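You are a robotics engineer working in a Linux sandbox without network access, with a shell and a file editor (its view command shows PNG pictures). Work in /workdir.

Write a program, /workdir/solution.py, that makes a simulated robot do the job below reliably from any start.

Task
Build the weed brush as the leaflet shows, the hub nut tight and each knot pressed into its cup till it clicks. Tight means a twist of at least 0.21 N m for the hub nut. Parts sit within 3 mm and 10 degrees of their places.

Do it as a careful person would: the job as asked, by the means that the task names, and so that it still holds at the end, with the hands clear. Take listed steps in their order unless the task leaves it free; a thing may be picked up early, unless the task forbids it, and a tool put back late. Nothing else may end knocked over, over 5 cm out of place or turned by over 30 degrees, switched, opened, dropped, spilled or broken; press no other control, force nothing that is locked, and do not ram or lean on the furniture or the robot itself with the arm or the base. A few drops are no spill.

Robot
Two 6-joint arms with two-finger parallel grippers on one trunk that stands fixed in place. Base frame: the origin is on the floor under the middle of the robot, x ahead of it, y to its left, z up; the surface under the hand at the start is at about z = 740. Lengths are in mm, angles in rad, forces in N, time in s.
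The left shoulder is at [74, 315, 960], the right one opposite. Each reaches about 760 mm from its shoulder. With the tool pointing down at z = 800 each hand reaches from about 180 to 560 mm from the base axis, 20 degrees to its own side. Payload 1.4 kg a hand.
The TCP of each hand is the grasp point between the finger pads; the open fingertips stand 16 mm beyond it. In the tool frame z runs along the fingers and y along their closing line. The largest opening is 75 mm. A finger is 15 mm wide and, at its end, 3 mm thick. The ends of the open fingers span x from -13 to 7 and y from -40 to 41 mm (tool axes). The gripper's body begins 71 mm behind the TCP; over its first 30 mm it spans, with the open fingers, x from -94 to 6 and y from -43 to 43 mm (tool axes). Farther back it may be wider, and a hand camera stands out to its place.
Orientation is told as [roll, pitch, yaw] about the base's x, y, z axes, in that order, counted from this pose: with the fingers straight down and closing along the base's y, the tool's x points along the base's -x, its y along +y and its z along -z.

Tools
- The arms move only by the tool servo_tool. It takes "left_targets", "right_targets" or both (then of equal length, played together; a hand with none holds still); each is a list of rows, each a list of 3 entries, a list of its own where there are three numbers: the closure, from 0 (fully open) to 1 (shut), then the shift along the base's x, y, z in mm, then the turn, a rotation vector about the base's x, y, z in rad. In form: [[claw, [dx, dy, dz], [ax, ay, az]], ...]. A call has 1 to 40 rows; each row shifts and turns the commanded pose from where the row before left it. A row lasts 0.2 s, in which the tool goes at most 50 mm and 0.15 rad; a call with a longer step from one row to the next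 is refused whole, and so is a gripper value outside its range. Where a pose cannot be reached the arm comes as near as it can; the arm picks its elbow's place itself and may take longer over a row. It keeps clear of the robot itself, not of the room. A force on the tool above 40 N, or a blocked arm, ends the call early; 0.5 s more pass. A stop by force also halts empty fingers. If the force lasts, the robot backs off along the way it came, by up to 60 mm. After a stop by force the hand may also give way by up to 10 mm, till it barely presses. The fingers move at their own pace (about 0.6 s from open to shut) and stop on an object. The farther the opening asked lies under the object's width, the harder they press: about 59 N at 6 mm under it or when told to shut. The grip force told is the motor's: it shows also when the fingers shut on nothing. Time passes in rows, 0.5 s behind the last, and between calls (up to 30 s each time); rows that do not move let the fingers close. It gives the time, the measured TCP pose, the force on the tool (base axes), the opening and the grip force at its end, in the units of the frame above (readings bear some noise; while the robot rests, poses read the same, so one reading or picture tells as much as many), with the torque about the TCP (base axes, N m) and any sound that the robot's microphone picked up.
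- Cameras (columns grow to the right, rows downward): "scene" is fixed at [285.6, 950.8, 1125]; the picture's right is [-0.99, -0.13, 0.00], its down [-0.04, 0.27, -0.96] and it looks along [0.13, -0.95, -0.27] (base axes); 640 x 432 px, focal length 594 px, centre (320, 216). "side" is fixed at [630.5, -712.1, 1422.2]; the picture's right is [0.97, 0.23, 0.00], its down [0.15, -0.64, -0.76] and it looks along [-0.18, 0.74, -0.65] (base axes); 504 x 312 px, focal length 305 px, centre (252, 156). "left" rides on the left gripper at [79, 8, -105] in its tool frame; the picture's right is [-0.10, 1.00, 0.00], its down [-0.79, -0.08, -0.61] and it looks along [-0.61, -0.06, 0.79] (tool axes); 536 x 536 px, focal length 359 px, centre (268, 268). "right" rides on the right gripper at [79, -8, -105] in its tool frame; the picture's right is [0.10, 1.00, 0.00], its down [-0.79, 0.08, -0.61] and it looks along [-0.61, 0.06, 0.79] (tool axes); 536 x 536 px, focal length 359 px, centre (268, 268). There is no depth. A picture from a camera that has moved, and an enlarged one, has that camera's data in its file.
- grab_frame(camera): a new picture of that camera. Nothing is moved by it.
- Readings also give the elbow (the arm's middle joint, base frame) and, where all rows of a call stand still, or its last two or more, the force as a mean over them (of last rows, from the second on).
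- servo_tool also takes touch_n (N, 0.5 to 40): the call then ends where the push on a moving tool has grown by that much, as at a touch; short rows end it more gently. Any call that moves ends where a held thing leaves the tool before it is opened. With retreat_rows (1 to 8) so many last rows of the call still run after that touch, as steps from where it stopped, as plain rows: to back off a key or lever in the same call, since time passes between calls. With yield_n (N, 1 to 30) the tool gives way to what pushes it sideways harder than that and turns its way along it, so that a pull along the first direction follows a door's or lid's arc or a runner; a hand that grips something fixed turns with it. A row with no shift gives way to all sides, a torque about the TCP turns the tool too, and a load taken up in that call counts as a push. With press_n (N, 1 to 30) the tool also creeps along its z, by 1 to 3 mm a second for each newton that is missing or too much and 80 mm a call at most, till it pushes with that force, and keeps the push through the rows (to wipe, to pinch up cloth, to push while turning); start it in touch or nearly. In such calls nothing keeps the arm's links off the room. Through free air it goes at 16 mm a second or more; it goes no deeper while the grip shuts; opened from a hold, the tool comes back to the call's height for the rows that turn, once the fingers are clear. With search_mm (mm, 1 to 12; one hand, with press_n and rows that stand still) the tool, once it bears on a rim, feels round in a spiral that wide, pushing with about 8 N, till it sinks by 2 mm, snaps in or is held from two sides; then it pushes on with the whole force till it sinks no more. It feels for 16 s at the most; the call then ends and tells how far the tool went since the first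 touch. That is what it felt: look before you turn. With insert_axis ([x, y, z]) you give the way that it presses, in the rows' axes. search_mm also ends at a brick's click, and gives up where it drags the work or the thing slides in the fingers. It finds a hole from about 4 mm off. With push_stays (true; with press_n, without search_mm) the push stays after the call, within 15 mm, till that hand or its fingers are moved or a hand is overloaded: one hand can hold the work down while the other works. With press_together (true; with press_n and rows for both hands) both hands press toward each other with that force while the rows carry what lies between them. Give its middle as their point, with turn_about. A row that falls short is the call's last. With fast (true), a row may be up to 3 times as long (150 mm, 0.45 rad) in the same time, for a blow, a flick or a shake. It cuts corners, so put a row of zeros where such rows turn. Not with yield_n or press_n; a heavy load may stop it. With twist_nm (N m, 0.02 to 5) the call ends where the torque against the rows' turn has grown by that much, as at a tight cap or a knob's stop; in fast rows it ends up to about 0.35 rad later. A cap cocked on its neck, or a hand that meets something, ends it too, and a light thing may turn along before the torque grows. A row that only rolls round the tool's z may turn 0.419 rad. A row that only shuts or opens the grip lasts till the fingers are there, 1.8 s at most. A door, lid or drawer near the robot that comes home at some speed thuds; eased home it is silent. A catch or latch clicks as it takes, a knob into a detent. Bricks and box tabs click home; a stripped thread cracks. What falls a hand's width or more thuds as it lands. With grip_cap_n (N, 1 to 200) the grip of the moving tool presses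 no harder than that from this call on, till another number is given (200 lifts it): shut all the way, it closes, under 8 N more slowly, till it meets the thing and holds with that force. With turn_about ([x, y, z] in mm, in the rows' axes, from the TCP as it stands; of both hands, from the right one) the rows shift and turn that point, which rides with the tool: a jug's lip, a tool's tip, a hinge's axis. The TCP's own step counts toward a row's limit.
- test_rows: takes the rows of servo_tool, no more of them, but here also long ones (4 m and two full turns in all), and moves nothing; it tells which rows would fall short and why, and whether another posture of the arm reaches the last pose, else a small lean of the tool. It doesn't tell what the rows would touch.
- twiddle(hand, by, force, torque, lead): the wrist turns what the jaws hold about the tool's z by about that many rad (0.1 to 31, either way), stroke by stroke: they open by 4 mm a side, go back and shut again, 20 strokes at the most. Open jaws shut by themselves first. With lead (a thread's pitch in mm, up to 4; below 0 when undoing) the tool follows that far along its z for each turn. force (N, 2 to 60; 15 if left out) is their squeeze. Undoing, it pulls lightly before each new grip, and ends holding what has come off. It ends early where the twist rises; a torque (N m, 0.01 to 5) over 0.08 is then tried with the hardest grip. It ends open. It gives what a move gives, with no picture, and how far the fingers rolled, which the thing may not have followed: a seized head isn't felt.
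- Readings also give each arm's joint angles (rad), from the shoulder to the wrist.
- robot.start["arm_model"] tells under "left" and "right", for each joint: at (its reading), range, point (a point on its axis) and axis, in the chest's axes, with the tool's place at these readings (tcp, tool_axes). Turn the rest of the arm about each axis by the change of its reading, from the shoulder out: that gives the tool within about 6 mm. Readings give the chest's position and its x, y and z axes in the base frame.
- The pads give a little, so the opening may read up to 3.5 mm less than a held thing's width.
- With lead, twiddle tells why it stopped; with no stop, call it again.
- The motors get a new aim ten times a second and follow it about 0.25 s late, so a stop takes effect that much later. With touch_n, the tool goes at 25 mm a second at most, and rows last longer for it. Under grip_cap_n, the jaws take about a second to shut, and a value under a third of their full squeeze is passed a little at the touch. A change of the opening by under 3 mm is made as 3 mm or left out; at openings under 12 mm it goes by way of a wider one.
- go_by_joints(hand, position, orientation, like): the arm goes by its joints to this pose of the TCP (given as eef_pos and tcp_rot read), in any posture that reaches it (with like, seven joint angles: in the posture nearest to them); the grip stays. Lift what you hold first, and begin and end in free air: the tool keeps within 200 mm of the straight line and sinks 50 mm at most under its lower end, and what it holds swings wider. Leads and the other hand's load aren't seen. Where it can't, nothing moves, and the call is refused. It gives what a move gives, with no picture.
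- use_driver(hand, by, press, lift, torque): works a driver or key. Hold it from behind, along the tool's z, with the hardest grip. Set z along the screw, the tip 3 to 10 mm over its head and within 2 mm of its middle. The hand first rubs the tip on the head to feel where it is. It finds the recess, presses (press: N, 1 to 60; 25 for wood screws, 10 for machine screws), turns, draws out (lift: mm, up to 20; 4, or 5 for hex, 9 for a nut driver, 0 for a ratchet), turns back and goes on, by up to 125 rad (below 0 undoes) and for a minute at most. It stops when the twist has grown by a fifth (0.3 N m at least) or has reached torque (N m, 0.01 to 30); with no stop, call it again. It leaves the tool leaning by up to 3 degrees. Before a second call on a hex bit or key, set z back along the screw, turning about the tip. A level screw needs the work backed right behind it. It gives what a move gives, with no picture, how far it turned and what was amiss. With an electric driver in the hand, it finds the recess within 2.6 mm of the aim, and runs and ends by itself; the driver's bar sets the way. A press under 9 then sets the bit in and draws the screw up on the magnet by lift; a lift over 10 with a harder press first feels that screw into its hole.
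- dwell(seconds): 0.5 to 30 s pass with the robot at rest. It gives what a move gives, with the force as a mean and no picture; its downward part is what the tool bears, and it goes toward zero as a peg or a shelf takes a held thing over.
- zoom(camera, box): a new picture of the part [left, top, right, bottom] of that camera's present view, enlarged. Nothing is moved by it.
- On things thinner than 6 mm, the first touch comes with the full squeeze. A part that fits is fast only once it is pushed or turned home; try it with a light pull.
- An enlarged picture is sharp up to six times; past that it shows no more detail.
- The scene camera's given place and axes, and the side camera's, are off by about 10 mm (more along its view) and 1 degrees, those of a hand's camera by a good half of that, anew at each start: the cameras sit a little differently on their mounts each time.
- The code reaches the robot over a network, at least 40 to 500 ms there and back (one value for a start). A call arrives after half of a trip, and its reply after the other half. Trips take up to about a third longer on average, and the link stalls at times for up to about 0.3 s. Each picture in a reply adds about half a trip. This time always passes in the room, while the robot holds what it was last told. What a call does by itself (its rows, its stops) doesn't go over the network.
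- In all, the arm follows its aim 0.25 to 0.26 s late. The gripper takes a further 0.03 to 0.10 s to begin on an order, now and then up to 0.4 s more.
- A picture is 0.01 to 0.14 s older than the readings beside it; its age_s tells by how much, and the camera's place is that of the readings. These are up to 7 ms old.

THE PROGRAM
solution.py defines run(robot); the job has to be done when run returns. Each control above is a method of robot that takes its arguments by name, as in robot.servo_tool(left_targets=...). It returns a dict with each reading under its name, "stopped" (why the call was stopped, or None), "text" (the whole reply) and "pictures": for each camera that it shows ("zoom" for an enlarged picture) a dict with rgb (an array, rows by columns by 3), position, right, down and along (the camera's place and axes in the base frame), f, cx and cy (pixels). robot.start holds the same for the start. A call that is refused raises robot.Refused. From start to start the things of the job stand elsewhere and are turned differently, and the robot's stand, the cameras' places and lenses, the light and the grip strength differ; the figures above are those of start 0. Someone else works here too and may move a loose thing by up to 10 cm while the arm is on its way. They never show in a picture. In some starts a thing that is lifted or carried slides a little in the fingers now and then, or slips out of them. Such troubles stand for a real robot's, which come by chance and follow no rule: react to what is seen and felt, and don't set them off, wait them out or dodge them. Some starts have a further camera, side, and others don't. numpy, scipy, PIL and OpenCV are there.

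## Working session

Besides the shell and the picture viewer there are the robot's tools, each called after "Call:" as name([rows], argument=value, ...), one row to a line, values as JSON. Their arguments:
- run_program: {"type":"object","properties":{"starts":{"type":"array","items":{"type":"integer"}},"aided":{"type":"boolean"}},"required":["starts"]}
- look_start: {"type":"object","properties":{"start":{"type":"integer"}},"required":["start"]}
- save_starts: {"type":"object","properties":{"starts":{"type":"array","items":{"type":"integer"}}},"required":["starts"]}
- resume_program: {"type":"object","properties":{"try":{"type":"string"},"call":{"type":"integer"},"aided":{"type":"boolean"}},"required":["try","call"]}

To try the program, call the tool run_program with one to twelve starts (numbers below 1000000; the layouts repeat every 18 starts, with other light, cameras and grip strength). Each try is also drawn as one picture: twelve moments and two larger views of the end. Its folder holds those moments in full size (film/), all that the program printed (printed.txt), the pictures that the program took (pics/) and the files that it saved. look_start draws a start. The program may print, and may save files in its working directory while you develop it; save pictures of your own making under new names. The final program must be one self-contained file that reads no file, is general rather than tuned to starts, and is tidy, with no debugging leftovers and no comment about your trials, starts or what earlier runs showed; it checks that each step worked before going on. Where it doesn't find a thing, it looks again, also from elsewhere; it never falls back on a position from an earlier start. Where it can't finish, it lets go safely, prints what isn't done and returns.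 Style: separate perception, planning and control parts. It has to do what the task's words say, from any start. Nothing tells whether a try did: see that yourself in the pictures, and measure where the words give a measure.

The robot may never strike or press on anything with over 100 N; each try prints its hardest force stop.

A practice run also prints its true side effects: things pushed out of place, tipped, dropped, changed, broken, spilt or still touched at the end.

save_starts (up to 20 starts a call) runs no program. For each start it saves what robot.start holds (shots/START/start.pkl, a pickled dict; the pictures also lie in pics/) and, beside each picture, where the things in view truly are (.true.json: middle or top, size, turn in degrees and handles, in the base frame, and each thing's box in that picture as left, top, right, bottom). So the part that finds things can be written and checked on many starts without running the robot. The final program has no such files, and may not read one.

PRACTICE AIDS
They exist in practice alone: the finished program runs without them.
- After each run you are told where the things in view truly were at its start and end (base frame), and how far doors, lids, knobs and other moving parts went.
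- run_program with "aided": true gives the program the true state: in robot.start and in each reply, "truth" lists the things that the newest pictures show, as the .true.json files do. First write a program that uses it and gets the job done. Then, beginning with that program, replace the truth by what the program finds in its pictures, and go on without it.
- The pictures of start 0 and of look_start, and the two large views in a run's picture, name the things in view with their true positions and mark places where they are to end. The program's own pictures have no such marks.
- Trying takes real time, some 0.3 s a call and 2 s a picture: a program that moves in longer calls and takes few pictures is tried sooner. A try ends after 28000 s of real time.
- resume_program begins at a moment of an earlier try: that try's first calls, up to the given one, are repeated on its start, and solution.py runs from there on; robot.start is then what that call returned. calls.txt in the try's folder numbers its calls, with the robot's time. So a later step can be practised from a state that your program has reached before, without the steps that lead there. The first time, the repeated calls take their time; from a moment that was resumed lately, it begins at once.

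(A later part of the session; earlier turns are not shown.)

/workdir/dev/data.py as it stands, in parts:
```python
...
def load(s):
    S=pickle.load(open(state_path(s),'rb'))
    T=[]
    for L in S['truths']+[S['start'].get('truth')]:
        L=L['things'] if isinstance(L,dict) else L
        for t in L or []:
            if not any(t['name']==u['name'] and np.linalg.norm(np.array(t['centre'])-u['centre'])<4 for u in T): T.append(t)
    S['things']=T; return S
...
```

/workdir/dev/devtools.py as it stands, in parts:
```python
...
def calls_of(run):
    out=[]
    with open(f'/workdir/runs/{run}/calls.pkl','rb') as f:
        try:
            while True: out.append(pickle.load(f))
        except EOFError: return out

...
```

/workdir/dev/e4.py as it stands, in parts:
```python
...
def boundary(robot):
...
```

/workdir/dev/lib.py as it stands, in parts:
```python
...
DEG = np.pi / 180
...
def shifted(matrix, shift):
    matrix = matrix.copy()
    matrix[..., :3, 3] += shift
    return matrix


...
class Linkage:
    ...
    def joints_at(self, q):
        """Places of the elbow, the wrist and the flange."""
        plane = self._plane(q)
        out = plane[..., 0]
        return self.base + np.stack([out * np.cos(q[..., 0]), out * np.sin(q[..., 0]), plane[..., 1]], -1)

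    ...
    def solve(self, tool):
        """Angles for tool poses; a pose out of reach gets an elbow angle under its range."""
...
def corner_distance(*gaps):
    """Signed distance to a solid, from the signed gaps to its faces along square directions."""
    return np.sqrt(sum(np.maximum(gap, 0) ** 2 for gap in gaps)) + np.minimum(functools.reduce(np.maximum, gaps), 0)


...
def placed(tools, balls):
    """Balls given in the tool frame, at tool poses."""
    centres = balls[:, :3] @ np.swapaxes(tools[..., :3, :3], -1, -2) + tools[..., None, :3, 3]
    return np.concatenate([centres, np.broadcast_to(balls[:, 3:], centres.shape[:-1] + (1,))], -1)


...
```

```bash
cd /workdir && cat > tmp/bd.py <<'E'
from devtools import *
import re,collections
out,L=pickle.load(open('runs/030_start18/boundary.pkl','rb'))
print(collections.Counter(re.sub(r'[-\d.,\[\]]+','#',re.sub(r'row [\d, ]+','row #',t))[:150] for _,t in out).most_common(12))
print(L.base,L.shoulder,L.upper,L.fore,L.wrist,L.hand)
rows=[]
for P,t in out:
    m=re.search(r'row (\d+): the arm would meet',t)
    if m:
        k=int(m[1])-2
        if k>=1: rows.append(P[k])
print(len(rows))
P=np.array(rows); q=L.solve(P); J=L.joints_at(q)
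for i in np.argsort(P[:,1,3])[::4]:
    print(P[i,:3,3].round(),'z',P[i,:3,2],'x',P[i,:3,0],'wr',J[1,i].round(),'fl',J[2,i].round(),(q[i]/DEG).round())
E
./py tmp/bd.py
```

```text
[("left hand would fall short: row #(row #: the arm would meet the robot's body; short by # mm and # rad; no clear posture reaches the last pose from her", 545), ('every row is in reach', 146), ('left hand would fall short: row #(row #: the arm would meet the other arm; short by # mm and # rad; no clear posture reaches the last pose from here)', 4), ('left hand would fall short: row #(row #: joint # at its end (# is at the shoulder); short by # mm and # rad; another posture of the arm reaches the la', 2), ('left hand would fall short: row #(row #: the arm would meet the other arm; short by # mm and # rad; no clear posture reaches the last pose from here; ', 2), ("left hand would fall short: row #(row #: the arm would meet the robot's body; short by # mm and # rad; another posture of the arm reaches the last pos", 1)]
[ 60.  299.9 960.1] 19.957204213015405 263.9788059674488 252.2241859933341 73.93296448292426 [ 43.95  -0.08 166.29]
544
[ 312. -285.  792.] z [ 0.82 -0.19 -0.54] x [-0.42 -0.84 -0.34] wr [ 183. -173.  956.] fl [ 194. -216.  897.] [ -75.   66.   63.   14.  -48. -112.]
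[ 192. -281.  857.] z [-0.11 -0.44 -0.89] x [-0.8  -0.5   0.34] wr [ 235. -160. 1059.] fl [ 245. -186.  991.] [ -69.   58.   56.   44.   15. -107.]
[ 296. -252.  762.] z [ 0.32 -0.71 -0.63] x [-0.94 -0.3  -0.13] wr [258. -70. 918.] fl [ 285. -121.  872.] [-62.  58.  92. -21.   3. -77.]
[ 208. -238.  861.] z [ 0.21 -0.13 -0.97] x [ 0.95 -0.2   0.23] wr [ 130. -197. 1085.] fl [ 132. -208. 1012.] [-82.  60.  45.  66. -11. 111.]
[ 192. -213.  878.] z [-0.43 -0.78 -0.45] x [ 0.59  0.13 -0.8 ] wr [ 215.  -38. 1035.] fl [238. -89. 988.] [-65.  33. 105.  -9.  46.  59.]
[ 256. -206.  836.] z [ 0.77 -0.23 -0.59] x [-0.08  0.89 -0.45] wr [ 126. -170. 1019.] fl [ 131. -206.  955.] [-82.  56.  68.  26. -47.   4.]
[ 192. -194.  786.] z [-0.29 -0.51 -0.81] x [-0.73  0.67 -0.17] wr [ 260. -112.  996.] fl [ 272. -138.  928.] [-64.  54.  77.  26.  29. -24.]
[ 192. -174.  869.] z [ 0.28 -0.76 -0.59] x [-0.26  0.54 -0.8 ] wr [ 142.  -15. 1047.] fl [ 157.  -72. 1003.] [-75.  24. 118. -15.  -4.  -6.]
[ 288. -156.  781.] z [ 0.37 -0.32 -0.87] x [0.85 0.49 0.18] wr [180. -94. 984.] fl [ 189. -124.  918.] [-73.  47.  95.  13. -15.  83.]
[ 256. -151.  803.] z [-0.01 -0.01 -1.  ] x [ 1.   -0.07 -0.01] wr [ 214. -147. 1044.] fl [ 214. -147.  970.] [-71.  53.  68.  59.   1. 113.]
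[ 304. -147.  790.] z [ 0.51  0.07 -0.86] x [-0.86  0.14 -0.5 ] wr [ 252. -154. 1027.] fl [ 256. -164.  954.] [-67.  60.  58.  53. -30. -58.]
[ 176. -144.  788.] z [-0.23 -0.06 -0.97] x [-0.94  0.26  0.21] wr [ 257. -148. 1014.] fl [ 256. -146.  940.] [-66.  60.  61.  61.  14. -51.]
[ 192. -135.  805.] z [ 0.35  0.22 -0.91] x [-0.9  -0.19 -0.39] wr [ 176. -172. 1047.] fl [ 173. -162.  973.] [-76.  57.  61.  71. -23. -91.]
[ 312. -133.  763.] z [ 0.77  0.23 -0.6 ] x [-0.58  0.64 -0.5 ] wr [ 210. -200.  958.] fl [ 210. -200.  884.] [-73.  77.  40.  63. -53. -39.]
[ 176. -127.  866.] z [-0.17 -0.35 -0.92] x [ 0.99 -0.05 -0.16] wr [ 154.  -44. 1096.] fl [ 160.  -66. 1026.] [-75.  24. 104.  34.  15. 104.]
[ 192. -121.  795.] z [-0.83 -0.35 -0.45] x [-0.12 -0.67  0.74] wr [358. -63. 901.] fl [335. -34. 837.] [-51.  70.  71.  70.  59. -91.]
[ 280. -116.  804.] z [ 0.23 -0.32 -0.92] x [ 0.72  0.69 -0.06] wr [ 200.  -66. 1028.] fl [210. -93. 960.] [-69.  38. 100.  20.  -6.  68.]
[ 280. -110.  838.] z [ 0.8  -0.33 -0.5 ] x [-0.1   0.75 -0.65] wr [ 139.  -38. 1001.] fl [151. -89. 949.] [-77.  34. 114. -14. -45.   6.]
[ 264. -104.  774.] z [-0.    0.01 -1.  ] x [0.57 0.82 0.01] wr [ 240. -143. 1014.] fl [ 239. -142.  940.] [-68.  57.  67.  56.  -0.  57.]
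[176. -99. 816.] z [-0.37 -0.56 -0.74] x [-0.9   0.01  0.44] wr [264.  13. 990.] fl [277.  -6. 920.] [-55.  37. 113.  12.  39. -69.]
[144. -90. 877.] z [-0.54 -0.03 -0.84] x [-0.48 -0.81  0.34] wr [ 265.  -66. 1073.] fl [ 255.  -49. 1002.] [ -61.   39.   87.   70.   29. -111.]
[184. -88. 776.] z [-0.58 -0.1  -0.81] x [-0.6   0.72  0.35] wr [ 317. -120.  967.] fl [ 307. -103.  896.] [-58.  66.  61.  68.  33. -10.]
[264. -86. 772.] z [ 0.22 -0.22 -0.95] x [ 0.37  0.92 -0.13] wr [ 204.  -71. 1006.] fl [212. -90. 935.] [-69.  42.  99.  23.  -7.  43.]
[168. -80. 772.] z [-0.05 -0.36 -0.93] x [-0.99 -0.11  0.09] wr [209.   5. 993.] fl [220. -15. 923.] [-63.  33. 119.  10.  12. -72.]
[224. -78. 858.] z [ 0.28 -0.29 -0.91] x [0.95 0.24 0.21] wr [ 130.  -15. 1070.] fl [ 136.  -40. 1000.] [-77.  20. 117.  22. -12.  93.]
[256. -74. 759.] z [ 0.01  0.12 -0.99] x [0.46 0.88 0.11] wr [ 237. -140.  993.] fl [ 234. -133.  919.] [-68.  58.  70.  58.  -3.  49.]
[256. -67. 772.] z [-0.    0.1  -0.99] x [ 1.    0.04 -0.  ] wr [ 215.  -92. 1011.] fl [213. -85. 937.] [-68.  45.  91.  50.  -2. 110.]
[240. -63. 782.] z [-0.07 -0.19 -0.98] x [ 0.23  0.95 -0.2 ] wr [ 237.  -64. 1027.] fl [242. -74. 953.] [-64.  41.  95.  36.   9.  39.]
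[280. -61. 781.] z [ 0.16 -0.05 -0.99] x [0.88 0.47 0.12] wr [ 212.  -66. 1013.] fl [215. -74. 940.] [-67.  41.  99.  34.  -7.  85.]
[184. -58. 833.] z [-0.04 -0.13 -0.99] x [-0.91  0.42 -0.02] wr [ 228.  -49. 1072.] fl [231. -55. 998.] [-64.  32.  98.  44.   5. -40.]
[200. -52. 830.] z [-0.13 -0.01 -0.99] x [-0.48  0.87  0.06] wr [ 245.  -93. 1067.] fl [243. -89. 993.] [-65.  42.  82.  58.   7.  -4.]
[272. -47. 767.] z [ 0.22  0.46 -0.86] x [ 0.97 -0.16  0.16] wr [ 201. -144.  971.] fl [ 193. -116.  903.] [-72.  59.  74.  70. -20. 110.]
[200. -41. 770.] z [-0.08 -0.37 -0.93] x [-0.74 -0.6   0.3 ] wr [235.  61. 983.] fl [247.  46. 911.] [-54.  30. 129.   7.  17. -97.]
[192. -38. 768.] z [ 0.06 -0.44 -0.89] x [-0.91 -0.38  0.12] wr [205.  78. 978.] fl [221.  53. 911.] [-57.  26. 137.  -8.  11. -84.]
[344. -33. 773.] z [ 0.71  0.37 -0.59] x [ 0.68 -0.19  0.7 ] wr [ 200. -100.  913.] fl [195. -86. 841.] [-71.  60.  90.  42. -53. 105.]
[280. -29. 782.] z [ 0.24  0.56 -0.8 ] x [0.87 0.24 0.43] wr [ 213. -166.  960.] fl [ 202. -132.  896.] [-72.  66.  62.  81. -24.  80.]
[264. -24. 786.] z [ 0.12 -0.74 -0.67] x [-0.9   0.21 -0.39] wr [247. 123. 969.] fl [283.  89. 914.] [-43.  28. 139. -28.  27. -31.]
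[160. -21. 909.] z [ 0.66 -0.23 -0.72] x [0.75 0.11 0.65] wr [  20.   26. 1072.] fl [  18.   12. 1000.] [-98.  11. 128.  30. -43.  84.]
[208. -16. 788.] z [ 0.15 -0.02 -0.99] x [-0.81  0.57 -0.14] wr [ 216.  -33. 1032.] fl [218. -38. 959.] [-65.  33. 107.  35.  -8. -30.]
[192.  -8. 817.] z [-0.42  0.12 -0.9 ] x [-0.64 -0.75  0.2 ] wr [ 307.  -18. 1027.] fl [290.   4. 958.] [-52.  40.  96.  65.  15. -96.]
[248.  -7. 797.] z [ 0.15  0.2  -0.97] x [0.19 0.96 0.23] wr [ 219.  -91. 1022.] fl [216. -82. 948.] [-68.  44.  90.  54. -12.  33.]
[240.   1. 757.] z [ 0.11 -0.02 -0.99] x [-0.65 -0.76 -0.06] wr [247.  43. 998.] fl [250.  38. 925.] [ -54.   30.  123.   23.   -4. -103.]
[256.   4. 766.] z [-0.09  0.02 -1.  ] x [ 0.96  0.28 -0.08] wr [ 231.  -15. 1009.] fl [229. -11. 935.] [-62.  35. 111.  38.   4. 102.]
[176.   7. 773.] z [-0.57 -0.55 -0.61] x [-0.81  0.52  0.28] wr [310.  72. 935.] fl [306.  76. 862.] [-42.  44. 117.  23.  52. -15.]
[240.  10. 778.] z [-0.38 -0.41 -0.83] x [ 0.86  0.17 -0.48] wr [ 262.   75. 1011.] fl [265.  71. 937.] [-48.  26. 126.  25.  34. 115.]
[160.  11. 869.] z [-0.45 -0.57 -0.69] x [-0.82  0.58  0.06] wr [ 263.   88. 1054.] fl [270.  80. 981.] [-46.  17. 126.  29.  46. -16.]
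[280.  14. 781.] z [ 0.1   0.07 -0.99] x [0.82 0.55 0.12] wr [ 229.  -24. 1015.] fl [228. -22. 941.] [-62.  35. 109.  38.  -7.  84.]
[232.  21. 822.] z [ 0.03  0.16 -0.99] x [0.95 0.3  0.08] wr [ 189.  -29. 1055.] fl [185. -20. 982.] [-69.  28. 109.  51.  -5.  93.]
[296.  25. 777.] z [ 0.6  -0.44 -0.67] x [-0.69  0.14 -0.71] wr [193. 135. 969.] fl [227.  93. 919.] [-51.  22. 150. -40. -11. -27.]
[256.  30. 790.] z [ 0.04 -0.01 -1.  ] x [0.36 0.93 0.  ] wr [ 233.   -7. 1030.] fl [234.  -9. 956.] [-61.  31. 111.  36.  -2.  51.]
[216.  34. 840.] z [-0.09 -0.33 -0.94] x [ 0.63  0.71 -0.31] wr [ 193.   74. 1082.] fl [ 203.   58. 1010.] [-59.   7. 130.  28.  14.  69.]
[160.  39. 889.] z [ 0.19  0.37 -0.91] x [ 0.98 -0.    0.2 ] wr [  88.  -49. 1100.] fl [  85.  -22. 1031.] [-85.  22. 106.  73. -13.  90.]
[192.  44. 845.] z [-0.13  0.34 -0.93] x [-0.64  0.69  0.34] wr [ 253.  -66. 1054.] fl [241. -43. 985.] [-62.  39.  90.  71.  -3. -14.]
[272.  46. 758.] z [ 0.08 -0.06 -0.99] x [0.96 0.29 0.06] wr [213.  49. 995.] fl [216.  43. 921.] [-59.  27. 129.  18.  -2. 105.]
[296.  54. 797.] z [ 0.6   0.39 -0.7 ] x [0.47 0.54 0.7 ] wr [181. -50. 954.] fl [175. -33. 882.] [-71.  45. 108.  40. -44.  60.]
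[192.  63. 761.] z [-0.4  -0.02 -0.91] x [-0.37  0.92  0.14] wr [287.  12. 979.] fl [275.  26. 907.] [-52.  41. 109.  44.  19.  17.]
[264.  73. 865.] z [ 0.41  0.66 -0.63] x [0.8  0.06 0.59] wr [ 174.  -85. 1000.] fl [160. -40. 943.] [-74.  43.  98.  79. -36.  76.]
[192.  78. 838.] z [-0.56  0.01 -0.83] x [ 0.66  0.62 -0.44] wr [ 275.   25. 1063.] fl [257.  48. 995.] [-52.  26. 110.  67.  26.  96.]
[256.  83. 788.] z [ 0.6  -0.23 -0.77] x [ 0.07  0.97 -0.24] wr [139. 113. 991.] fl [154.  79. 927.] [-67.  15. 152. -17. -27.  30.]
[192.  88. 830.] z [ 0.15 -0.31 -0.94] x [-0.81  0.5  -0.29] wr [ 188.  136. 1069.] fl [203. 117. 999.] [-52.  -2. 144.  19.   4. -19.]
[216.  90. 767.] z [-0.02  0.01 -1.  ] x [-0.32  0.95  0.01] wr [ 235.   46. 1007.] fl [234.  47. 933.] [-55.  27. 125.  29.   1.  16.]
[280.  95. 832.] z [ 0.88 -0.06 -0.48] x [0.15 0.98 0.15] wr [117.  99. 968.] fl [128.  62. 905.] [-74.  22. 151. -25. -56.  47.]
[200. 100. 800.] z [ 0.38  0.04 -0.92] x [-0.91  0.21 -0.36] wr [ 171.   94. 1042.] fl [177.  84. 969.] [-62.   8. 141.  22. -21. -48.]
[200. 104. 795.] z [-0.58 -0.11 -0.81] x [ 0.27  0.91 -0.32] wr [ 305.   63. 1011.] fl [284.  83. 943.] [-44.  31. 116.  55.  29.  74.]
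[168. 108. 793.] z [-0.37  0.23 -0.9 ] x [-0.93 -0.13  0.34] wr [291.  53. 995.] fl [270.  75. 928.] [-47.  34. 117.  54.   6. -51.]
[312. 116. 755.] z [ 0.54 -0.2  -0.82] x [-0.82 -0.33 -0.46] wr [223. 187. 972.] fl [258. 163. 911.] [-35.  20. 153. -28.  -8. -48.]
[272. 118. 792.] z [ 0.46  0.33 -0.82] x [-0.43 -0.73 -0.53] wr [ 214.   96. 1026.] fl [215.  95. 952.] [ -53.   15.  137.   27.  -34. -108.]
[216. 120. 785.] z [ 0.04  0.26 -0.97] x [-0.41 -0.88 -0.25] wr [ 235.  107. 1030.] fl [227. 116. 957.] [ -48.   15.  136.   39.  -12. -114.]
[216. 124. 765.] z [ 0.22  0.67 -0.71] x [-0.45  0.72  0.54] wr [216. -59. 919.] fl [198. -18. 860.] [-66.  54. 101.  61. -28.  -8.]
[224. 127. 795.] z [-0.33  0.66 -0.67] x [0.3  0.75 0.59] wr [295. -62. 931.] fl [265. -16. 881.] [-57.  58.  88.  82.  -5.  42.]
[184. 131. 758.] z [-0.17 -0.35 -0.92] x [-0.83 -0.45  0.32] wr [249. 208. 971.] fl [249. 209. 897.] [-26.  22. 151.   8.  23. -56.]
[216. 136. 765.] z [-0.15 -0.04 -0.99] x [-0.1  -0.99  0.05] wr [ 251.  182. 1000.] fl [245. 186. 927.] [ -32.   16.  146.   24.    6. -115.]
[248. 139. 764.] z [ 0.25 -0.02 -0.97] x [-0.55 -0.82 -0.12] wr [ 218.  188. 1002.] fl [231. 179. 930.] [-35.  10. 153.   4.  -7. -90.]
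[288. 142. 793.] z [ 0.33  0.02 -0.94] x [0.85 0.43 0.31] wr [ 188.  130. 1010.] fl [196. 119. 937.] [-53.  11. 149.  10. -16. 103.]
[224. 147. 792.] z [ 0.06  0.9  -0.44] x [0.05 0.44 0.9 ] wr [239. -79. 862.] fl [212. -21. 826.] [-65.  68.  88.  85. -26.  15.]
[248. 151. 764.] z [-0.28  0.76 -0.59] x [0.75 0.55 0.35] wr [295. -48. 890.] fl [262.   1. 846.] [-56.  63.  90.  80. -11.  72.]
[232. 158. 781.] z [-0.37 -0.61 -0.7 ] x [ 0.59 -0.74  0.33] wr [300. 290. 950.] fl [268. 291. 884.] [  -2.   31.  143.   32.   38. -114.]
[200. 161. 878.] z [ 0.15 -0.18 -0.97] x [ 0.3   0.95 -0.13] wr [ 152.  165. 1118.] fl [ 162.  150. 1046.] [-56. -20. 145.  42.  -1.  51.]
[200. 164. 832.] z [-0.48  0.47 -0.74] x [-0.51  0.54  0.67] wr [337.  28. 981.] fl [302.  62. 926.] [-44.  44. 103.  76.   0.   2.]
[184. 168. 772.] z [-0.2  -0.33 -0.92] x [-0.84 -0.42  0.33] wr [262. 239. 984.] fl [254. 241. 910.] [-17.  18. 150.  18.  22. -44.]
[272. 172. 823.] z [ 0.38  0.6  -0.7 ] x [-0.52 -0.5  -0.7 ] wr [ 246.   77. 1042.] fl [232.  94. 971.] [ -50.   18.  127.   52.  -42. -105.]
[200. 179. 779.] z [-0.01 -0.   -1.  ] x [-0.8   0.6   0.01] wr [ 237.  153. 1019.] fl [237. 154. 945.] [-40.  12. 144.  24.   1.  -3.]
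[264. 185. 784.] z [ 0.18  0.42 -0.89] x [-0.97 -0.09 -0.24] wr [ 285.  113. 1016.] fl [277. 120. 943.] [-40.  23. 129.  37. -26. -50.]
[176. 189. 882.] z [-0.56 -0.47 -0.69] x [-0.82  0.18  0.54] wr [ 346.  253. 1032.] fl [305. 260. 972.] [ -9.  20. 128.  67.  34.   3.]
[184. 194. 862.] z [-0.46  0.53 -0.71] x [-0.85 -0.01  0.53] wr [ 337.   73. 1011.] fl [297. 106. 958.] [-39.  34. 111.  79.  -7. -33.]
[224. 199. 762.] z [-0.2   0.84 -0.51] x [-0.8  -0.44 -0.41] wr [336.  37. 908.] fl [292.  79. 865.] [ -44.   55.  104.   76.  -28. -100.]
[200. 210. 824.] z [-0.46 -0.08 -0.89] x [-0.03 -0.99  0.11] wr [ 309.  263. 1033.] fl [277. 268. 966.] [ -8.  13. 138.  56.   9. -93.]
[256. 214. 796.] z [ 0.04  0.07 -1.  ] x [0.45 0.89 0.08] wr [ 229.  164. 1032.] fl [229. 164. 958.] [-39.   7. 146.  28.  -5.  78.]
[312. 218. 801.] z [ 0.57  0.62 -0.54] x [-0.79  0.22 -0.57] wr [256. 102. 990.] fl [252. 106. 917.] [-45.  26. 133.  25. -57. -48.]
[176. 224. 782.] z [-0.54  0.04 -0.84] x [-0.79  0.32  0.52] wr [336. 190. 962.] fl [301. 205. 899.] [-22.  34. 129.  48.  10.   0.]
[200. 228. 798.] z [-0.15  0.05 -0.99] x [-0.71 -0.7   0.08] wr [ 267.  248. 1032.] fl [256. 251. 959.] [-14.   6. 147.  36.  -0. -58.]
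[184. 229. 852.] z [-0.28 -0.2  -0.94] x [-0.95  0.17  0.25] wr [ 290.  251. 1069.] fl [272. 254. 997.] [-12.   3. 138.  52.  15.  -2.]
[208. 234. 766.] z [-0.3   0.7  -0.65] x [0.22 0.71 0.66] wr [285.  46. 893.] fl [249.  87. 844.] [-48.  53. 115.  60. -14.  41.]
[200. 243. 813.] z [-0.46 -0.08 -0.88] x [ 0.57  0.73 -0.37] wr [ 281.  214. 1043.] fl [252. 225. 976.] [-21.   8. 140.  56.  14. 113.]
[200. 248. 789.] z [-0.03 -0.11 -0.99] x [-0.78  0.63 -0.05] wr [ 238.  240. 1030.] fl [239. 239. 956.] [-19.   1. 153.  25.   7.  20.]
[176. 252. 825.] z [-0.27  0.1  -0.96] x [-0.93  0.21  0.29] wr [ 283.  220. 1042.] fl [263. 227. 971.] [-20.   9. 140.  48.   0.  -7.]
[328. 255. 771.] z [ 0.65  0.59 -0.48] x [0.51 0.13 0.85] wr [196. 153. 887.] fl [197. 151. 813.] [-47.  47. 149. -18. -61. 106.]
[200. 259. 802.] z [-0.28 -0.38 -0.88] x [-0.33  0.9  -0.28] wr [ 282.  281. 1032.] fl [262. 282. 961.] [ -5.   8. 145.  43.  24.  72.]
[200. 260. 843.] z [-0.17 -0.23 -0.96] x [-0.47 -0.84  0.28] wr [ 264.  338. 1062.] fl [249. 335. 990.] [ 11.  -1. 145.  49.  11. -49.]
[304. 262. 788.] z [ 0.6   0.43 -0.67] x [-0.69  0.7  -0.17] wr [218. 172. 978.] fl [234. 159. 907.] [-39.  19. 152.  -7. -46.   9.]
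[272. 266. 855.] z [ 0.29  0.53 -0.8 ] x [0.47 0.65 0.6 ] wr [ 214.  138. 1034.] fl [203. 150. 962.] [-46.   8. 144.  41. -35.  74.]
[216. 269. 807.] z [-0.07 -0.17 -0.98] x [-0.12  0.98 -0.16] wr [ 235.  254. 1052.] fl [233. 254. 978.] [-15.  -5. 152.  35.  11.  69.]
[232. 270. 791.] z [ 0.3   0.39 -0.87] x [-0.56  0.81  0.18] wr [ 210.  166. 1002.] fl [207. 169. 928.] [-42.  11. 152.  20. -29.  16.]
[232. 274. 790.] z [-0.05  0.59 -0.81] x [-0.82 -0.49 -0.3 ] wr [ 299.  188. 1007.] fl [276. 199. 938.] [-25.  20. 136.  44. -31. -67.]
[192. 279. 802.] z [-0.4  -0.81 -0.43] x [-0.49 -0.21  0.85] wr [335. 454. 873.] fl [279. 423. 836.] [ 29.  55. 120.  65.  31.   4.]
[216. 286. 791.] z [-0.03 -0.65 -0.76] x [-0.25 -0.73  0.64] wr [259. 447. 955.] fl [231. 426. 889.] [ 36.  30. 141.  37.  31. -31.]
[200. 291. 837.] z [-0.41 -0.23 -0.88] x [ 0.44 -0.9   0.03] wr [ 281.  380. 1048.] fl [249. 368. 983.] [ 20.   7. 140.  60.   4. -95.]
[200. 293. 822.] z [-0.25 -0.12 -0.96] x [-0.03 -0.99  0.13] wr [ 263.  363. 1047.] fl [243. 357. 976.] [ 17.   3. 145.  48.   2. -70.]
[200. 297. 815.] z [-0.37  0.82 -0.45] x [-0.31  0.34  0.89] wr [328. 110. 887.] fl [275. 147. 850.] [-35.  53. 118.  69. -27.   6.]
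[200. 305. 776.] z [-0.5  -0.31 -0.81] x [-0.22  0.95 -0.23] wr [333. 318. 982.] fl [293. 315. 920.] [  4.  27. 135.  51.  16.  90.]
[200. 308. 798.] z [-0.62  0.19 -0.76] x [ 0.49  0.85 -0.19] wr [328. 226. 989.] fl [281. 239. 933.] [-15.  26. 134.  61.  -1. 108.]
[200. 315. 789.] z [-0.  0. -1.] x [-0.78  0.62  0.01] wr [ 236.  287. 1029.] fl [235. 287. 955.] [ -4.  -1. 155.  26.  -0.  34.]
[200. 316. 797.] z [-0.49  0.66 -0.57] x [-0.41  0.4   0.82] wr [353. 165. 901.] fl [300. 189. 855.] [-25.  49. 120.  62. -23.  12.]
[216. 324. 849.] z [ 0.1  -0.3  -0.95] x [ 0.65 -0.7   0.29] wr [ 177.  411. 1067.] fl [170. 404. 994.] [ 43. -13. 154.  48.  17. -87.]
[192. 328. 767.] z [-0.76  0.46 -0.45] x [-0.41 -0.89 -0.21] wr [401. 288. 889.] fl [337. 290. 852.] [ -2.  54. 115.  72. -26. -90.]
[256. 333. 775.] z [ 0.06 -0.83 -0.56] x [-0.87 -0.31  0.38] wr [322. 515. 907.] fl [285. 485. 851.] [ 39.  50. 116.  55.  42.  25.]
[272. 336. 764.] z [ 0.21 -0.53 -0.82] x [-0.9   0.21 -0.37] wr [281. 416. 991.] fl [276. 414. 917.] [ 28.  22. 140.  22.  34.  48.]
[144. 342. 871.] z [-0.39 -0.39 -0.84] x [ 0.62 -0.78  0.07] wr [ 207.  472. 1069.] fl [ 181.  441. 1007.] [ 50.   2. 140.  72.  -2. -79.]
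[200. 347. 864.] z [-0.22  0.28 -0.94] x [0.04 0.96 0.27] wr [ 255.  254. 1079.] fl [ 235.  259. 1008.] [-13.  -6. 144.  58. -13.  76.]
[200. 353. 821.] z [-0.37 -0.37 -0.85] x [-0.62  0.78 -0.07] wr [ 324.  392. 1030.] fl [290. 380. 965.] [ 19.  18. 131.  60.  13.  75.]
[200. 354. 791.] z [-0.71  0.51 -0.48] x [-0.26 -0.83 -0.49] wr [391. 307. 934.] fl [330. 306. 893.] [   1.   44.  119.   73.  -32. -104.]
[176. 360. 800.] z [-0.14 -0.52 -0.84] x [-0.94 -0.19  0.27] wr [266. 478. 993.] fl [240. 455. 928.] [ 41.  24. 135.  49.  18.  30.]
[272. 363. 763.] z [ 0.21  0.7  -0.69] x [-0.91  0.39  0.11] wr [278. 230. 946.] fl [277. 230. 872.] [-18.  31. 146.   4. -47.   8.]
[200. 367. 783.] z [-0.32  0.32 -0.89] x [-0.2  0.9  0.4] wr [290. 270. 982.] fl [262. 274. 913.] [ -7.  21. 145.  36. -16.  64.]
[160. 373. 782.] z [-0.69  0.46 -0.56] x [-0.67 -0.12  0.73] wr [361. 302. 889.] fl [304. 302. 842.] [  0.  50. 125.  55. -28.  -7.]
[152. 378. 896.] z [-0.29  0.5  -0.81] x [-0.6   0.57  0.57] wr [ 258.  264. 1073.] fl [ 227.  270. 1006.] [-10.  -5. 145.  65. -26.  30.]
[200. 380. 866.] z [-0.    0.01 -1.  ] x [-0.85 -0.52 -0.  ] wr [ 238.  401. 1107.] fl [ 238.  401. 1033.] [ 30.  -9. 139.  49.  -0.  -2.]
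[216. 384. 827.] z [-0.05  0.65 -0.76] x [-0.29  0.71  0.64] wr [259. 237. 995.] fl [238. 244. 925.] [-17.  15. 150.  33. -37.  48.]
[160. 388. 765.] z [-0.25  0.18 -0.95] x [-0.97 -0.07  0.25] wr [258. 365. 985.] fl [245. 361. 912.] [ 18.  17. 151.  23. -15.  14.]
[200. 396. 800.] z [-0.25 -0.26 -0.93] x [-0.35 -0.87  0.34] wr [ 276.  496. 1009.] fl [256. 478. 940.] [ 42.  24. 129.  48.   2. -24.]
[192. 396. 773.] z [-0.65 -0.58 -0.48] x [-0.01 -0.63  0.78] wr [348. 565. 855.] fl [301. 521. 820.] [ 43.  65.  97.  79.  -1. -27.]
[160. 400. 766.] z [-0.2  -0.18 -0.96] x [-0.91 -0.34  0.25] wr [247. 458. 986.] fl [232. 445. 915.] [ 40.  22. 142.  32.   1.  19.]
[240. 402. 820.] z [ 0.63 -0.4  -0.66] x [-0.44  0.52 -0.73] wr [ 154.  444. 1036.] fl [154. 445. 962.] [ 57.  -4. 155.  27.  48. 101.]
[208. 406. 759.] z [-0.14 -0.43 -0.89] x [-0.4   0.85 -0.34] wr [271. 457. 991.] fl [248. 440. 923.] [ 37.  23. 137.  42.  15. 108.]
[312. 411. 773.] z [ 0.66 -0.1  -0.75] x [-0.65 -0.58 -0.49] wr [204. 428. 984.] fl [231. 453. 919.] [ 42.  16. 154. -20.  31.   0.]
[176. 415. 822.] z [-0.11 -0.32 -0.94] x [-0.94  0.35 -0.  ] wr [ 253.  467. 1049.] fl [236. 452. 978.] [ 41.  11. 136.  51.  10.  63.]
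```

```bash
cd /workdir && cat > tmp/bd2.py <<'E'
from devtools import *
import re
out,L=pickle.load(open('runs/030_start18/boundary.pkl','rb'))
edge=[];free=[];hit=[]
for P,t in out:
    m=re.search(r'row (\d+): the arm would meet the robot',t)
    if m:
        k=int(m[1])-2
        if k>=1: edge.append(shifted(P[k],[4,0,0])); free+=list(P[max(0,k-9):k-1:3])
        else: hit.append(P[0])
    elif 'every' in t: free+=list(P[::-4])
edge=np.array(edge); free=np.array(free); print(len(edge),len(free),len(hit))
def prep(P):
    q=L.solve(P); return P,L.joints_at(q),q
E,F=prep(edge),prep(free)
names='X Z0 Z1 Y Rb Zb bx'.split()
def body(p,b):
    X,Z0,Z1,Y,Rb,Zb,bx=b
    bar=corner_distance(p[...,0]-X,abs(p[...,1])-Y,abs(p[...,2]-(Z0+Z1)/2)-(Z1-Z0)/2)
    base=corner_distance(np.hypot(p[...,0]-bx,p[...,1]+300)-Rb,abs(p[...,2]-(Zb+830)/2)-(Zb-830)/2)
    return np.stack([bar,base],-1)
def spheres(D,x):
    P,J,q=D; hb=x[7+6:].reshape(-1,4); r=x[7:13]
    c=[J[0]+s*(J[1]-J[0]) for s in (0,.25,.5,.75,1)]+[J[2]]
    C=np.concatenate([np.stack(c,1),placed(P,hb)[...,:3]],1); return C,np.r_[r,hb[:,3]]
def clear(D,x,full=False):
    C,r=spheres(D,x); d=body(C,x[:7])-r[:,None]
    return d if full else d.min((1,2))
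best=None
rnd=np.random.default_rng(0)
hb0=np.array([[0,0,0,30],[-10,0,-40,40],[-44,0,-86,60],[-44,0,-130,45],[70,0,-120,25],[-44,30,-86,40],[-44,-30,-86,40],[-75,0,-86,40],[0,30,0,15],[0,-30,0,15]],float)
x0=np.r_[166,795,867,430,60,1000,60,[45]*6,hb0.ravel()]
for it in range(4):
    xi=x0+(rnd.normal(0,5,len(x0)) if it else 0)
    f=lambda x:np.r_[clear(E,x),np.minimum(clear(F,x),0),0.02*(x-x0),1.0*(x[:3]-x0[:3])]
    s=least_squares(f,xi,loss='soft_l1',f_scale=3,max_nfev=60); print(s.cost)
    if best is None or s.cost<best.cost: best=s
x=best.x; print(dict(zip(names,x[:7].round())),x[7:13].round()); print(x[13:].reshape(-1,4).round())
e=clear(E,x); print(np.percentile(e,[0,1,5,25,50,75,95,99,100]).round(1)); d=clear(E,x,True)
print(np.bincount(d.reshape(len(d),-1).argmin(1),minlength=32).reshape(-1,2).T)
for i in np.argsort(-e)[:12]: print(round(e[i]),edge[i,:3,3].round(),'wr',E[1][1,i].round(),'fl',E[1][2,i].round(),'el',E[1][0,i].round(),(E[2][i]/DEG).round())
pickle.dump(x,open('tmp/bdx.pkl','wb'))
E
time ./py tmp/bd2.py
```

```text
538 2567 8
3319.674706376763
4158.506406128631
6245.676259498021
3798.558526444189
{'X': 154.0, 'Z0': 798.0, 'Z1': 855.0, 'Y': 428.0, 'Rb': 54.0, 'Zb': 1000.0, 'bx': 60.0} [45. 45. 45. 45. 53. 43.]
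[[  99.   -6.   51.  -24.]
 [  -1.  -51.  -54.   21.]
 [ -10.   46.  -49.   28.]
 [ -68.   -1. -138.   32.]
 [  85.    9. -122.   23.]
 [ -75.   42.  -61.   30.]
 [ -80.  -49.  -57.   23.]
 [ -85.  -53.  -65.   19.]
 [  -2.   37.    6.   19.]
 [  -4.  -36.    1.   21.]]
[-9.5 -6.4 -4.9 -2.1 -0.   2.3  7.6 30.7 67.8]
[[  0   0   0   0   1  13  13  76  51   5  78  23  40  45  87 106]
 [  0   0   0   0   0   0   0   0   0   0   0   0   0   0   0   0]]
68 [260. 389. 895.] wr [ 166.  349. 1117.] fl [ 204.  367. 1057.] el [ -56.  246. 1179.] [ 25. -34. 152.  27.   3.   5.]
40 [196. 244. 923.] wr [ 174.  284. 1163.] fl [ 178.  283. 1089.] el [ -75.  319. 1173.] [  -8.  -36.  142.   71.   -2. -107.]
40 [220. 252. 810.] wr [ 246.  273. 1051.] fl [252. 272. 977.] el [  64.  299. 1224.] [ -8.  -3. 150.  28.   7.  -5.]
36 [196. 339. 921.] wr [  77.  301. 1132.] fl [ 121.  304. 1072.] el [-164.  283. 1059.] [  4. -68. 155.  56. -21. -50.]
32 [220. 417. 849.] wr [ 221.  367. 1086.] fl [ 239.  374. 1014.] el [  22.  284. 1217.] [ 22. -13. 148.  30. -19.  -8.]
32 [244. 380. 874.] wr [ 230.  311. 1103.] fl [ 250.  313. 1032.] el [   3.  296. 1213.] [  4. -17. 146.  35. -25.  -3.]
29 [212. 284. 917.] wr [ 119.  339. 1127.] fl [ 139.  353. 1057.] el [ -91.  200. 1132.] [ 34. -49. 154.  57.  22. -58.]
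28 [188. 261. 911.] wr [ 260.  323. 1133.] fl [ 249.  322. 1060.] el [  24.  296. 1218.] [  7. -12. 136.  65.  17.  -6.]
23 [164. 305. 902.] wr [ 265.  300. 1124.] fl [ 247.  300. 1053.] el [  31.  300. 1220.] [ -0. -11. 137.  68.  -6. -15.]
23 [156. 282. 902.] wr [ 212.  318. 1137.] fl [ 205.  317. 1063.] el [ -31.  289. 1200.] [  7. -25. 143.  67.   2. -31.]
22 [236. 270. 862.] wr [ 253.  267. 1105.] fl [ 261.  266. 1032.] el [  31.  305. 1219.] [-10. -11. 141.  43.  -1.  -4.]
21 [228.  17. 831.] wr [ 203.   52. 1073.] fl [ 212.   36. 1001.] el [ 100.  231. 1217.] [-60.  13. 126.  28.  12.  68.]
real	0m26.405s
user	0m23.274s
sys	0m3.054s
```

```bash
cd /workdir && cat > tmp/bd3.py <<'E'
exec(open('tmp/bd2.py').read().split("names=")[0])
def obstacles(C,J,b):
    Rb,Zb,Ru=b
    bar=corner_distance(C[...,0]-165,abs(C[...,1])-430,abs(C[...,2]-830.5)-34.5)
    base=corner_distance(np.hypot(C[...,0]-60,abs(C[...,1])-300)-Rb,abs(C[...,2]-(Zb+830)/2)-(Zb-830)/2)
    a=L.base; u=J[0]-a; t=np.clip(((C-a)*u[:,None]).sum(-1)/(u*u).sum(-1)[:,None],0,1)
    up=np.linalg.norm(C-a-t[...,None]*u[:,None],axis=-1)-Ru
    return np.stack([bar,base,up],-1)
def clear(D,x,full=False):
    P,J,q=D; hb=x[5:].reshape(-1,4); hb=np.r_[hb,hb[:NS]*[1,-1,1,1]]
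    C=np.concatenate([J[1][:,None],J[2][:,None],placed(P,hb)[...,:3]],1); r=np.r_[x[3:5],hb[:,3]]
    d=obstacles(C,J,x[:3])-r[:,None]
    return d if full else d.min((1,2))
NS=3
hb0=np.array([[-3,33,6,10],[-5,40,-60,12],[-80,42,-65,15],[-60,0,-138,25],[85,9,-122,15]],float)
x0=np.r_[60,1000,30,42,32,hb0.ravel()]; best=None; rnd=np.random.default_rng(0)
for it in range(6):
    xi=x0+(rnd.normal(0,4,len(x0)) if it else 0)
    f=lambda x:np.r_[clear(E,x),np.minimum(clear(F,x),0),0.03*(x-x0),np.minimum(x[8::4]-5,0)]
    s=least_squares(f,xi,loss='soft_l1',f_scale=3,max_nfev=80); print(round(s.cost))
    if best is None or s.cost<best.cost: best=s
x=best.x; print(x[:5].round()); print(x[5:].reshape(-1,4).round())
e=clear(E,x); print(np.percentile(e,[0,1,5,25,50,75,95,99,100]).round(1)); d=clear(E,x,True)
print(np.bincount(d.reshape(len(d),-1).argmin(1),minlength=d[0].size).reshape(-1,3).T)
for i in np.argsort(-e)[:10]: print(round(e[i]),np.unravel_index(d[i].argmin(),d[i].shape),edge[i,:3,3].round(),'fl',E[1][2,i].round(),(E[2][i]/DEG).round())
print(clear(prep(np.array(hit)),x).round())
E
time ./py tmp/bd3.py
```

```text
538 2567 8
2552
2477
2552
2486
2477
2544
[  64. 1011.   55.   40.   32.]
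[[  -3.   36.    0.   10.]
 [  -8.   47.  -55.   17.]
 [ -79.   46.  -62.   17.]
 [ -74.   -7. -131.   12.]
 [  85.    8. -125.   11.]]
[-17.4  -9.5  -6.1  -2.3   0.    2.4   5.9   9.9  13.9]
[[ 1 14 73 53 22  4 73 99 76 84]
 [ 0  0  3  4  5  0 21  1  2  1]
 [ 0  0  0  0  0  0  2  0  0  0]]
14 (3, 0) [228. 411. 858.] fl [ 152.  470. 1000.] [ 62.  -8. 147.  38.  21. -60.]
12 (8, 0) [220.  34. 840.] fl [ 207.   58. 1010.] [-59.   8. 130.  28.  14.  70.]
11 (8, 0) [228.  17. 831.] fl [ 212.   36. 1001.] [-60.  13. 126.  28.  12.  68.]
11 (3, 0) [244. 401. 799.] fl [194. 547. 874.] [ 62.  45. 119.  59.  30. -55.]
11 (7, 0) [ 212. -103.  821.] fl [246. -23. 970.] [-60.  28. 114.  14.  38.  74.]
10 (6, 1) [188. 229. 852.] fl [276. 254. 997.] [-12.   4. 137.  52.  15.  -1.]
10 (9, 0) [164. -21. 909.] fl [  22.   12. 1000.] [-98.  11. 128.  29. -43.  85.]
9 (4, 0) [220. 324. 849.] fl [174. 404. 994.] [ 42. -13. 153.  47.  17. -88.]
9 (7, 0) [180. 212. 763.] fl [322. 150. 838.] [-30.  56. 109.  65.  12.  24.]
9 (4, 0) [244. 295. 843.] fl [204. 164. 947.] [-43.  17. 142.  57. -31. 103.]
[ -5. -28. -48. -34. -13. -43. -41. -30.]
real	0m13.464s
user	0m11.838s
sys	0m1.593s
```

```bash
cd /workdir && cat > tmp/c1.py <<'E'
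from devtools import *
C={c[0]:c for c in calls_of('031_start38')}
for n in (287,289,291):
    _,name,k,r=C[n]; rows=k['right_targets']
    print(n,len(rows),'sum shift',np.sum([x[1] for x in rows],0),'joints',np.degrees(r['right_joint angles']).round(1),r['right_tcp_rot'])
    print(np.array([x[1]+list(np.degrees(x[2])) for x in rows])[:30:2].round(1))
E
./py tmp/c1.py
```

```text
287 6 sum shift [ 3.15 -0.56 -0.25] joints [ 38.7  74.6   0.   28.5  83.5  85.2 -69. ] [0.138, -0.037, 1.873]
[[ 1.3  0.2 -0.5 -0.3 -0.1 -2.6]
 [ 0.3  0.1  0.1 -0.2 -0.1 -1.6]
 [ 0.   0.   0.   0.   0.   0. ]]
289 27 sum shift [19.59 19.38 29.35] joints [ 39.   79.    0.   17.5  88.3  83.9 -63.3] [0.124, -0.057, 1.778]
[[ -1.6   3.1  -0.5  -0.    0.2   4.2]
 [ 17.6  11.1  22.7   3.3  -4.1  -2. ]
 [ 16.9  12.5  37.8   4.8  -5.9  -0.2]
 [  9.2   6.5  38.8   4.5  -5.6  -0.1]
 [  1.    0.8  40.3   4.   -5.1  -0.1]
 [ -4.1  -1.3 -36.4  -4.9   6.1   0.1]
 [-11.6  -7.3 -32.1  -4.7   5.8   0.1]
 [-17.2 -13.3 -37.1  -4.9   6.1  -0. ]
 [-22.3 -17.5 -26.6  -4.7   5.8  -0. ]
 [-25.4 -20.1 -19.1  -4.5   5.6   0. ]
 [ 26.3  20.7  15.7   4.6  -5.8  -0.2]
 [ 13.4  10.4  13.5   2.8  -3.5  -0.1]
 [  0.    0.    0.    0.    0.    0. ]
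 [  0.    0.    0.    0.    0.    0. ]]
291 33 sum shift [-360.49 -292.31  -39.76] joints [ 33.2  13.1   0.  145.4 -10.8  76.9 -69.4] [-0.483, -0.377, 1.951]
[[ 11.6   9.5  20.8   2.9  -3.4   0.2]
 [ 13.8  11.6  37.3   4.7  -5.7   0.3]
 [  6.8   6.1  40.4   4.6  -5.6   0.3]
 [ -8.7  -6.5 -42.7  -4.9   5.9   0. ]
 [-17.4 -13.7 -38.5  -4.9   5.9   0.1]
 [-14.8 -14.2 -16.7  -3.    3.6  -0.1]
 [ -4.6  -8.   -0.6   0.   -0.   -0.4]
 [ -9.2 -11.1  -0.3   0.1  -0.1  -0.4]
 [-13.7 -13.9  -0.2   0.1  -0.2  -0.4]
 [-18.  -16.1  -0.2   0.2  -0.3  -0.4]
 [-21.9 -17.9  -0.5   0.2  -0.3  -0.4]
 [-25.4 -19.1  -1.1   0.2  -0.4  -0.4]
 [-28.2 -19.7  -1.8   0.3  -0.4  -0.4]
 [-30.4 -19.8  -2.8   0.3  -0.5  -0.4]
 [-19.  -11.7  -2.2   0.2  -0.3  -0.2]]
```

```bash
cd /workdir
sed -n '1,384p' src/20_view.py | grep -n "^def \|^class " ; sed -n '/^def cup_/,$p' src/20_view.py | head -5; grep -n "^def \|^class " src/30_parts.py
```

```text
6:class View:
58:def gripper_bodies(tool, opening, margin):
67:def sample(image, pixels):
76:def level_grid(centre, half, step):
83:def peaks(score, spacing, floor):
89:def parabola_peak(values, index):
111:def finger_outline(opening):
122:def normals_at(view, points, directions, camera=None):
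129:def steady_edges(views):
138:def fit_mount(views):
172:def ring_response(image, visible, step, bands=CUP_BANDS):
184:def clean_hole(image, visible, step):
191:def is_orange(logs):
195:def fit_camera(view, points, pixels, sway=(5 * DEG, 50.0)):
209:def match_cup_pattern(spots):
238:def find_disc(view, middle, half=260):
258:def hole_maps(view, board, reach):
270:def face_board(views, disc):
276:def align_with_racks(view, board, reach=26):
284:def sight_marks(view, places, hidden, reach, marks):
316:class Sighting:
324:def sight_board(view, board, reach=3.0, marks=range(len(MARKS)), least=4):
345:def place_by_disc(view, disc):
354:def calibrate(models, finger_mounts, sightings, board):
10:class Cues:
74:class Probes:
120:def ring(degrees):
126:def knot_probes():
152:def hub_probes():
164:def nut_probes():
183:def evidence(shape, feet, axes, cues, blur, buried=0.0):
218:def in_socket(bench, feet, axes):
224:def settled(bench, shape, feet, axes):
244:def restless(bench, shape, feet, axes):
256:def climb(score, part, spread, rest=None, rounds=7, count=90):
280:def showing(cues, point, border=-15):
284:def resting_evidence(bench, shape, feet, axes, cues, blur):
289:def resting_score(bench, shape, cues, blur):
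296:def quality(bench, part, cues):
302:def refined(bench, part, cues, freely=False):
311:def level_spots(bench, step):
319:def spots_near(bench, point, radius):
324:def pooled(points, cues, layer, blur):
334:def trial_poses(bench, shape, cues, spots):
349:def overlap(first, second):
355:def find_parts(bench, shape, cues, spots, tries):
382:def note_colour(bench, knot, cues):
398:def hexagon_corner(hub, cues):
413:def refit(bench, part, cues):
428:def review_patch(bench, views, spots, shapes):
448:def without_rivals(parts, listed):
457:def review(bench, views, spots):
470:def seen_in_hand(guess, pivot, cues):
495:def disc_motion(view, bench, hiding, reach):
```

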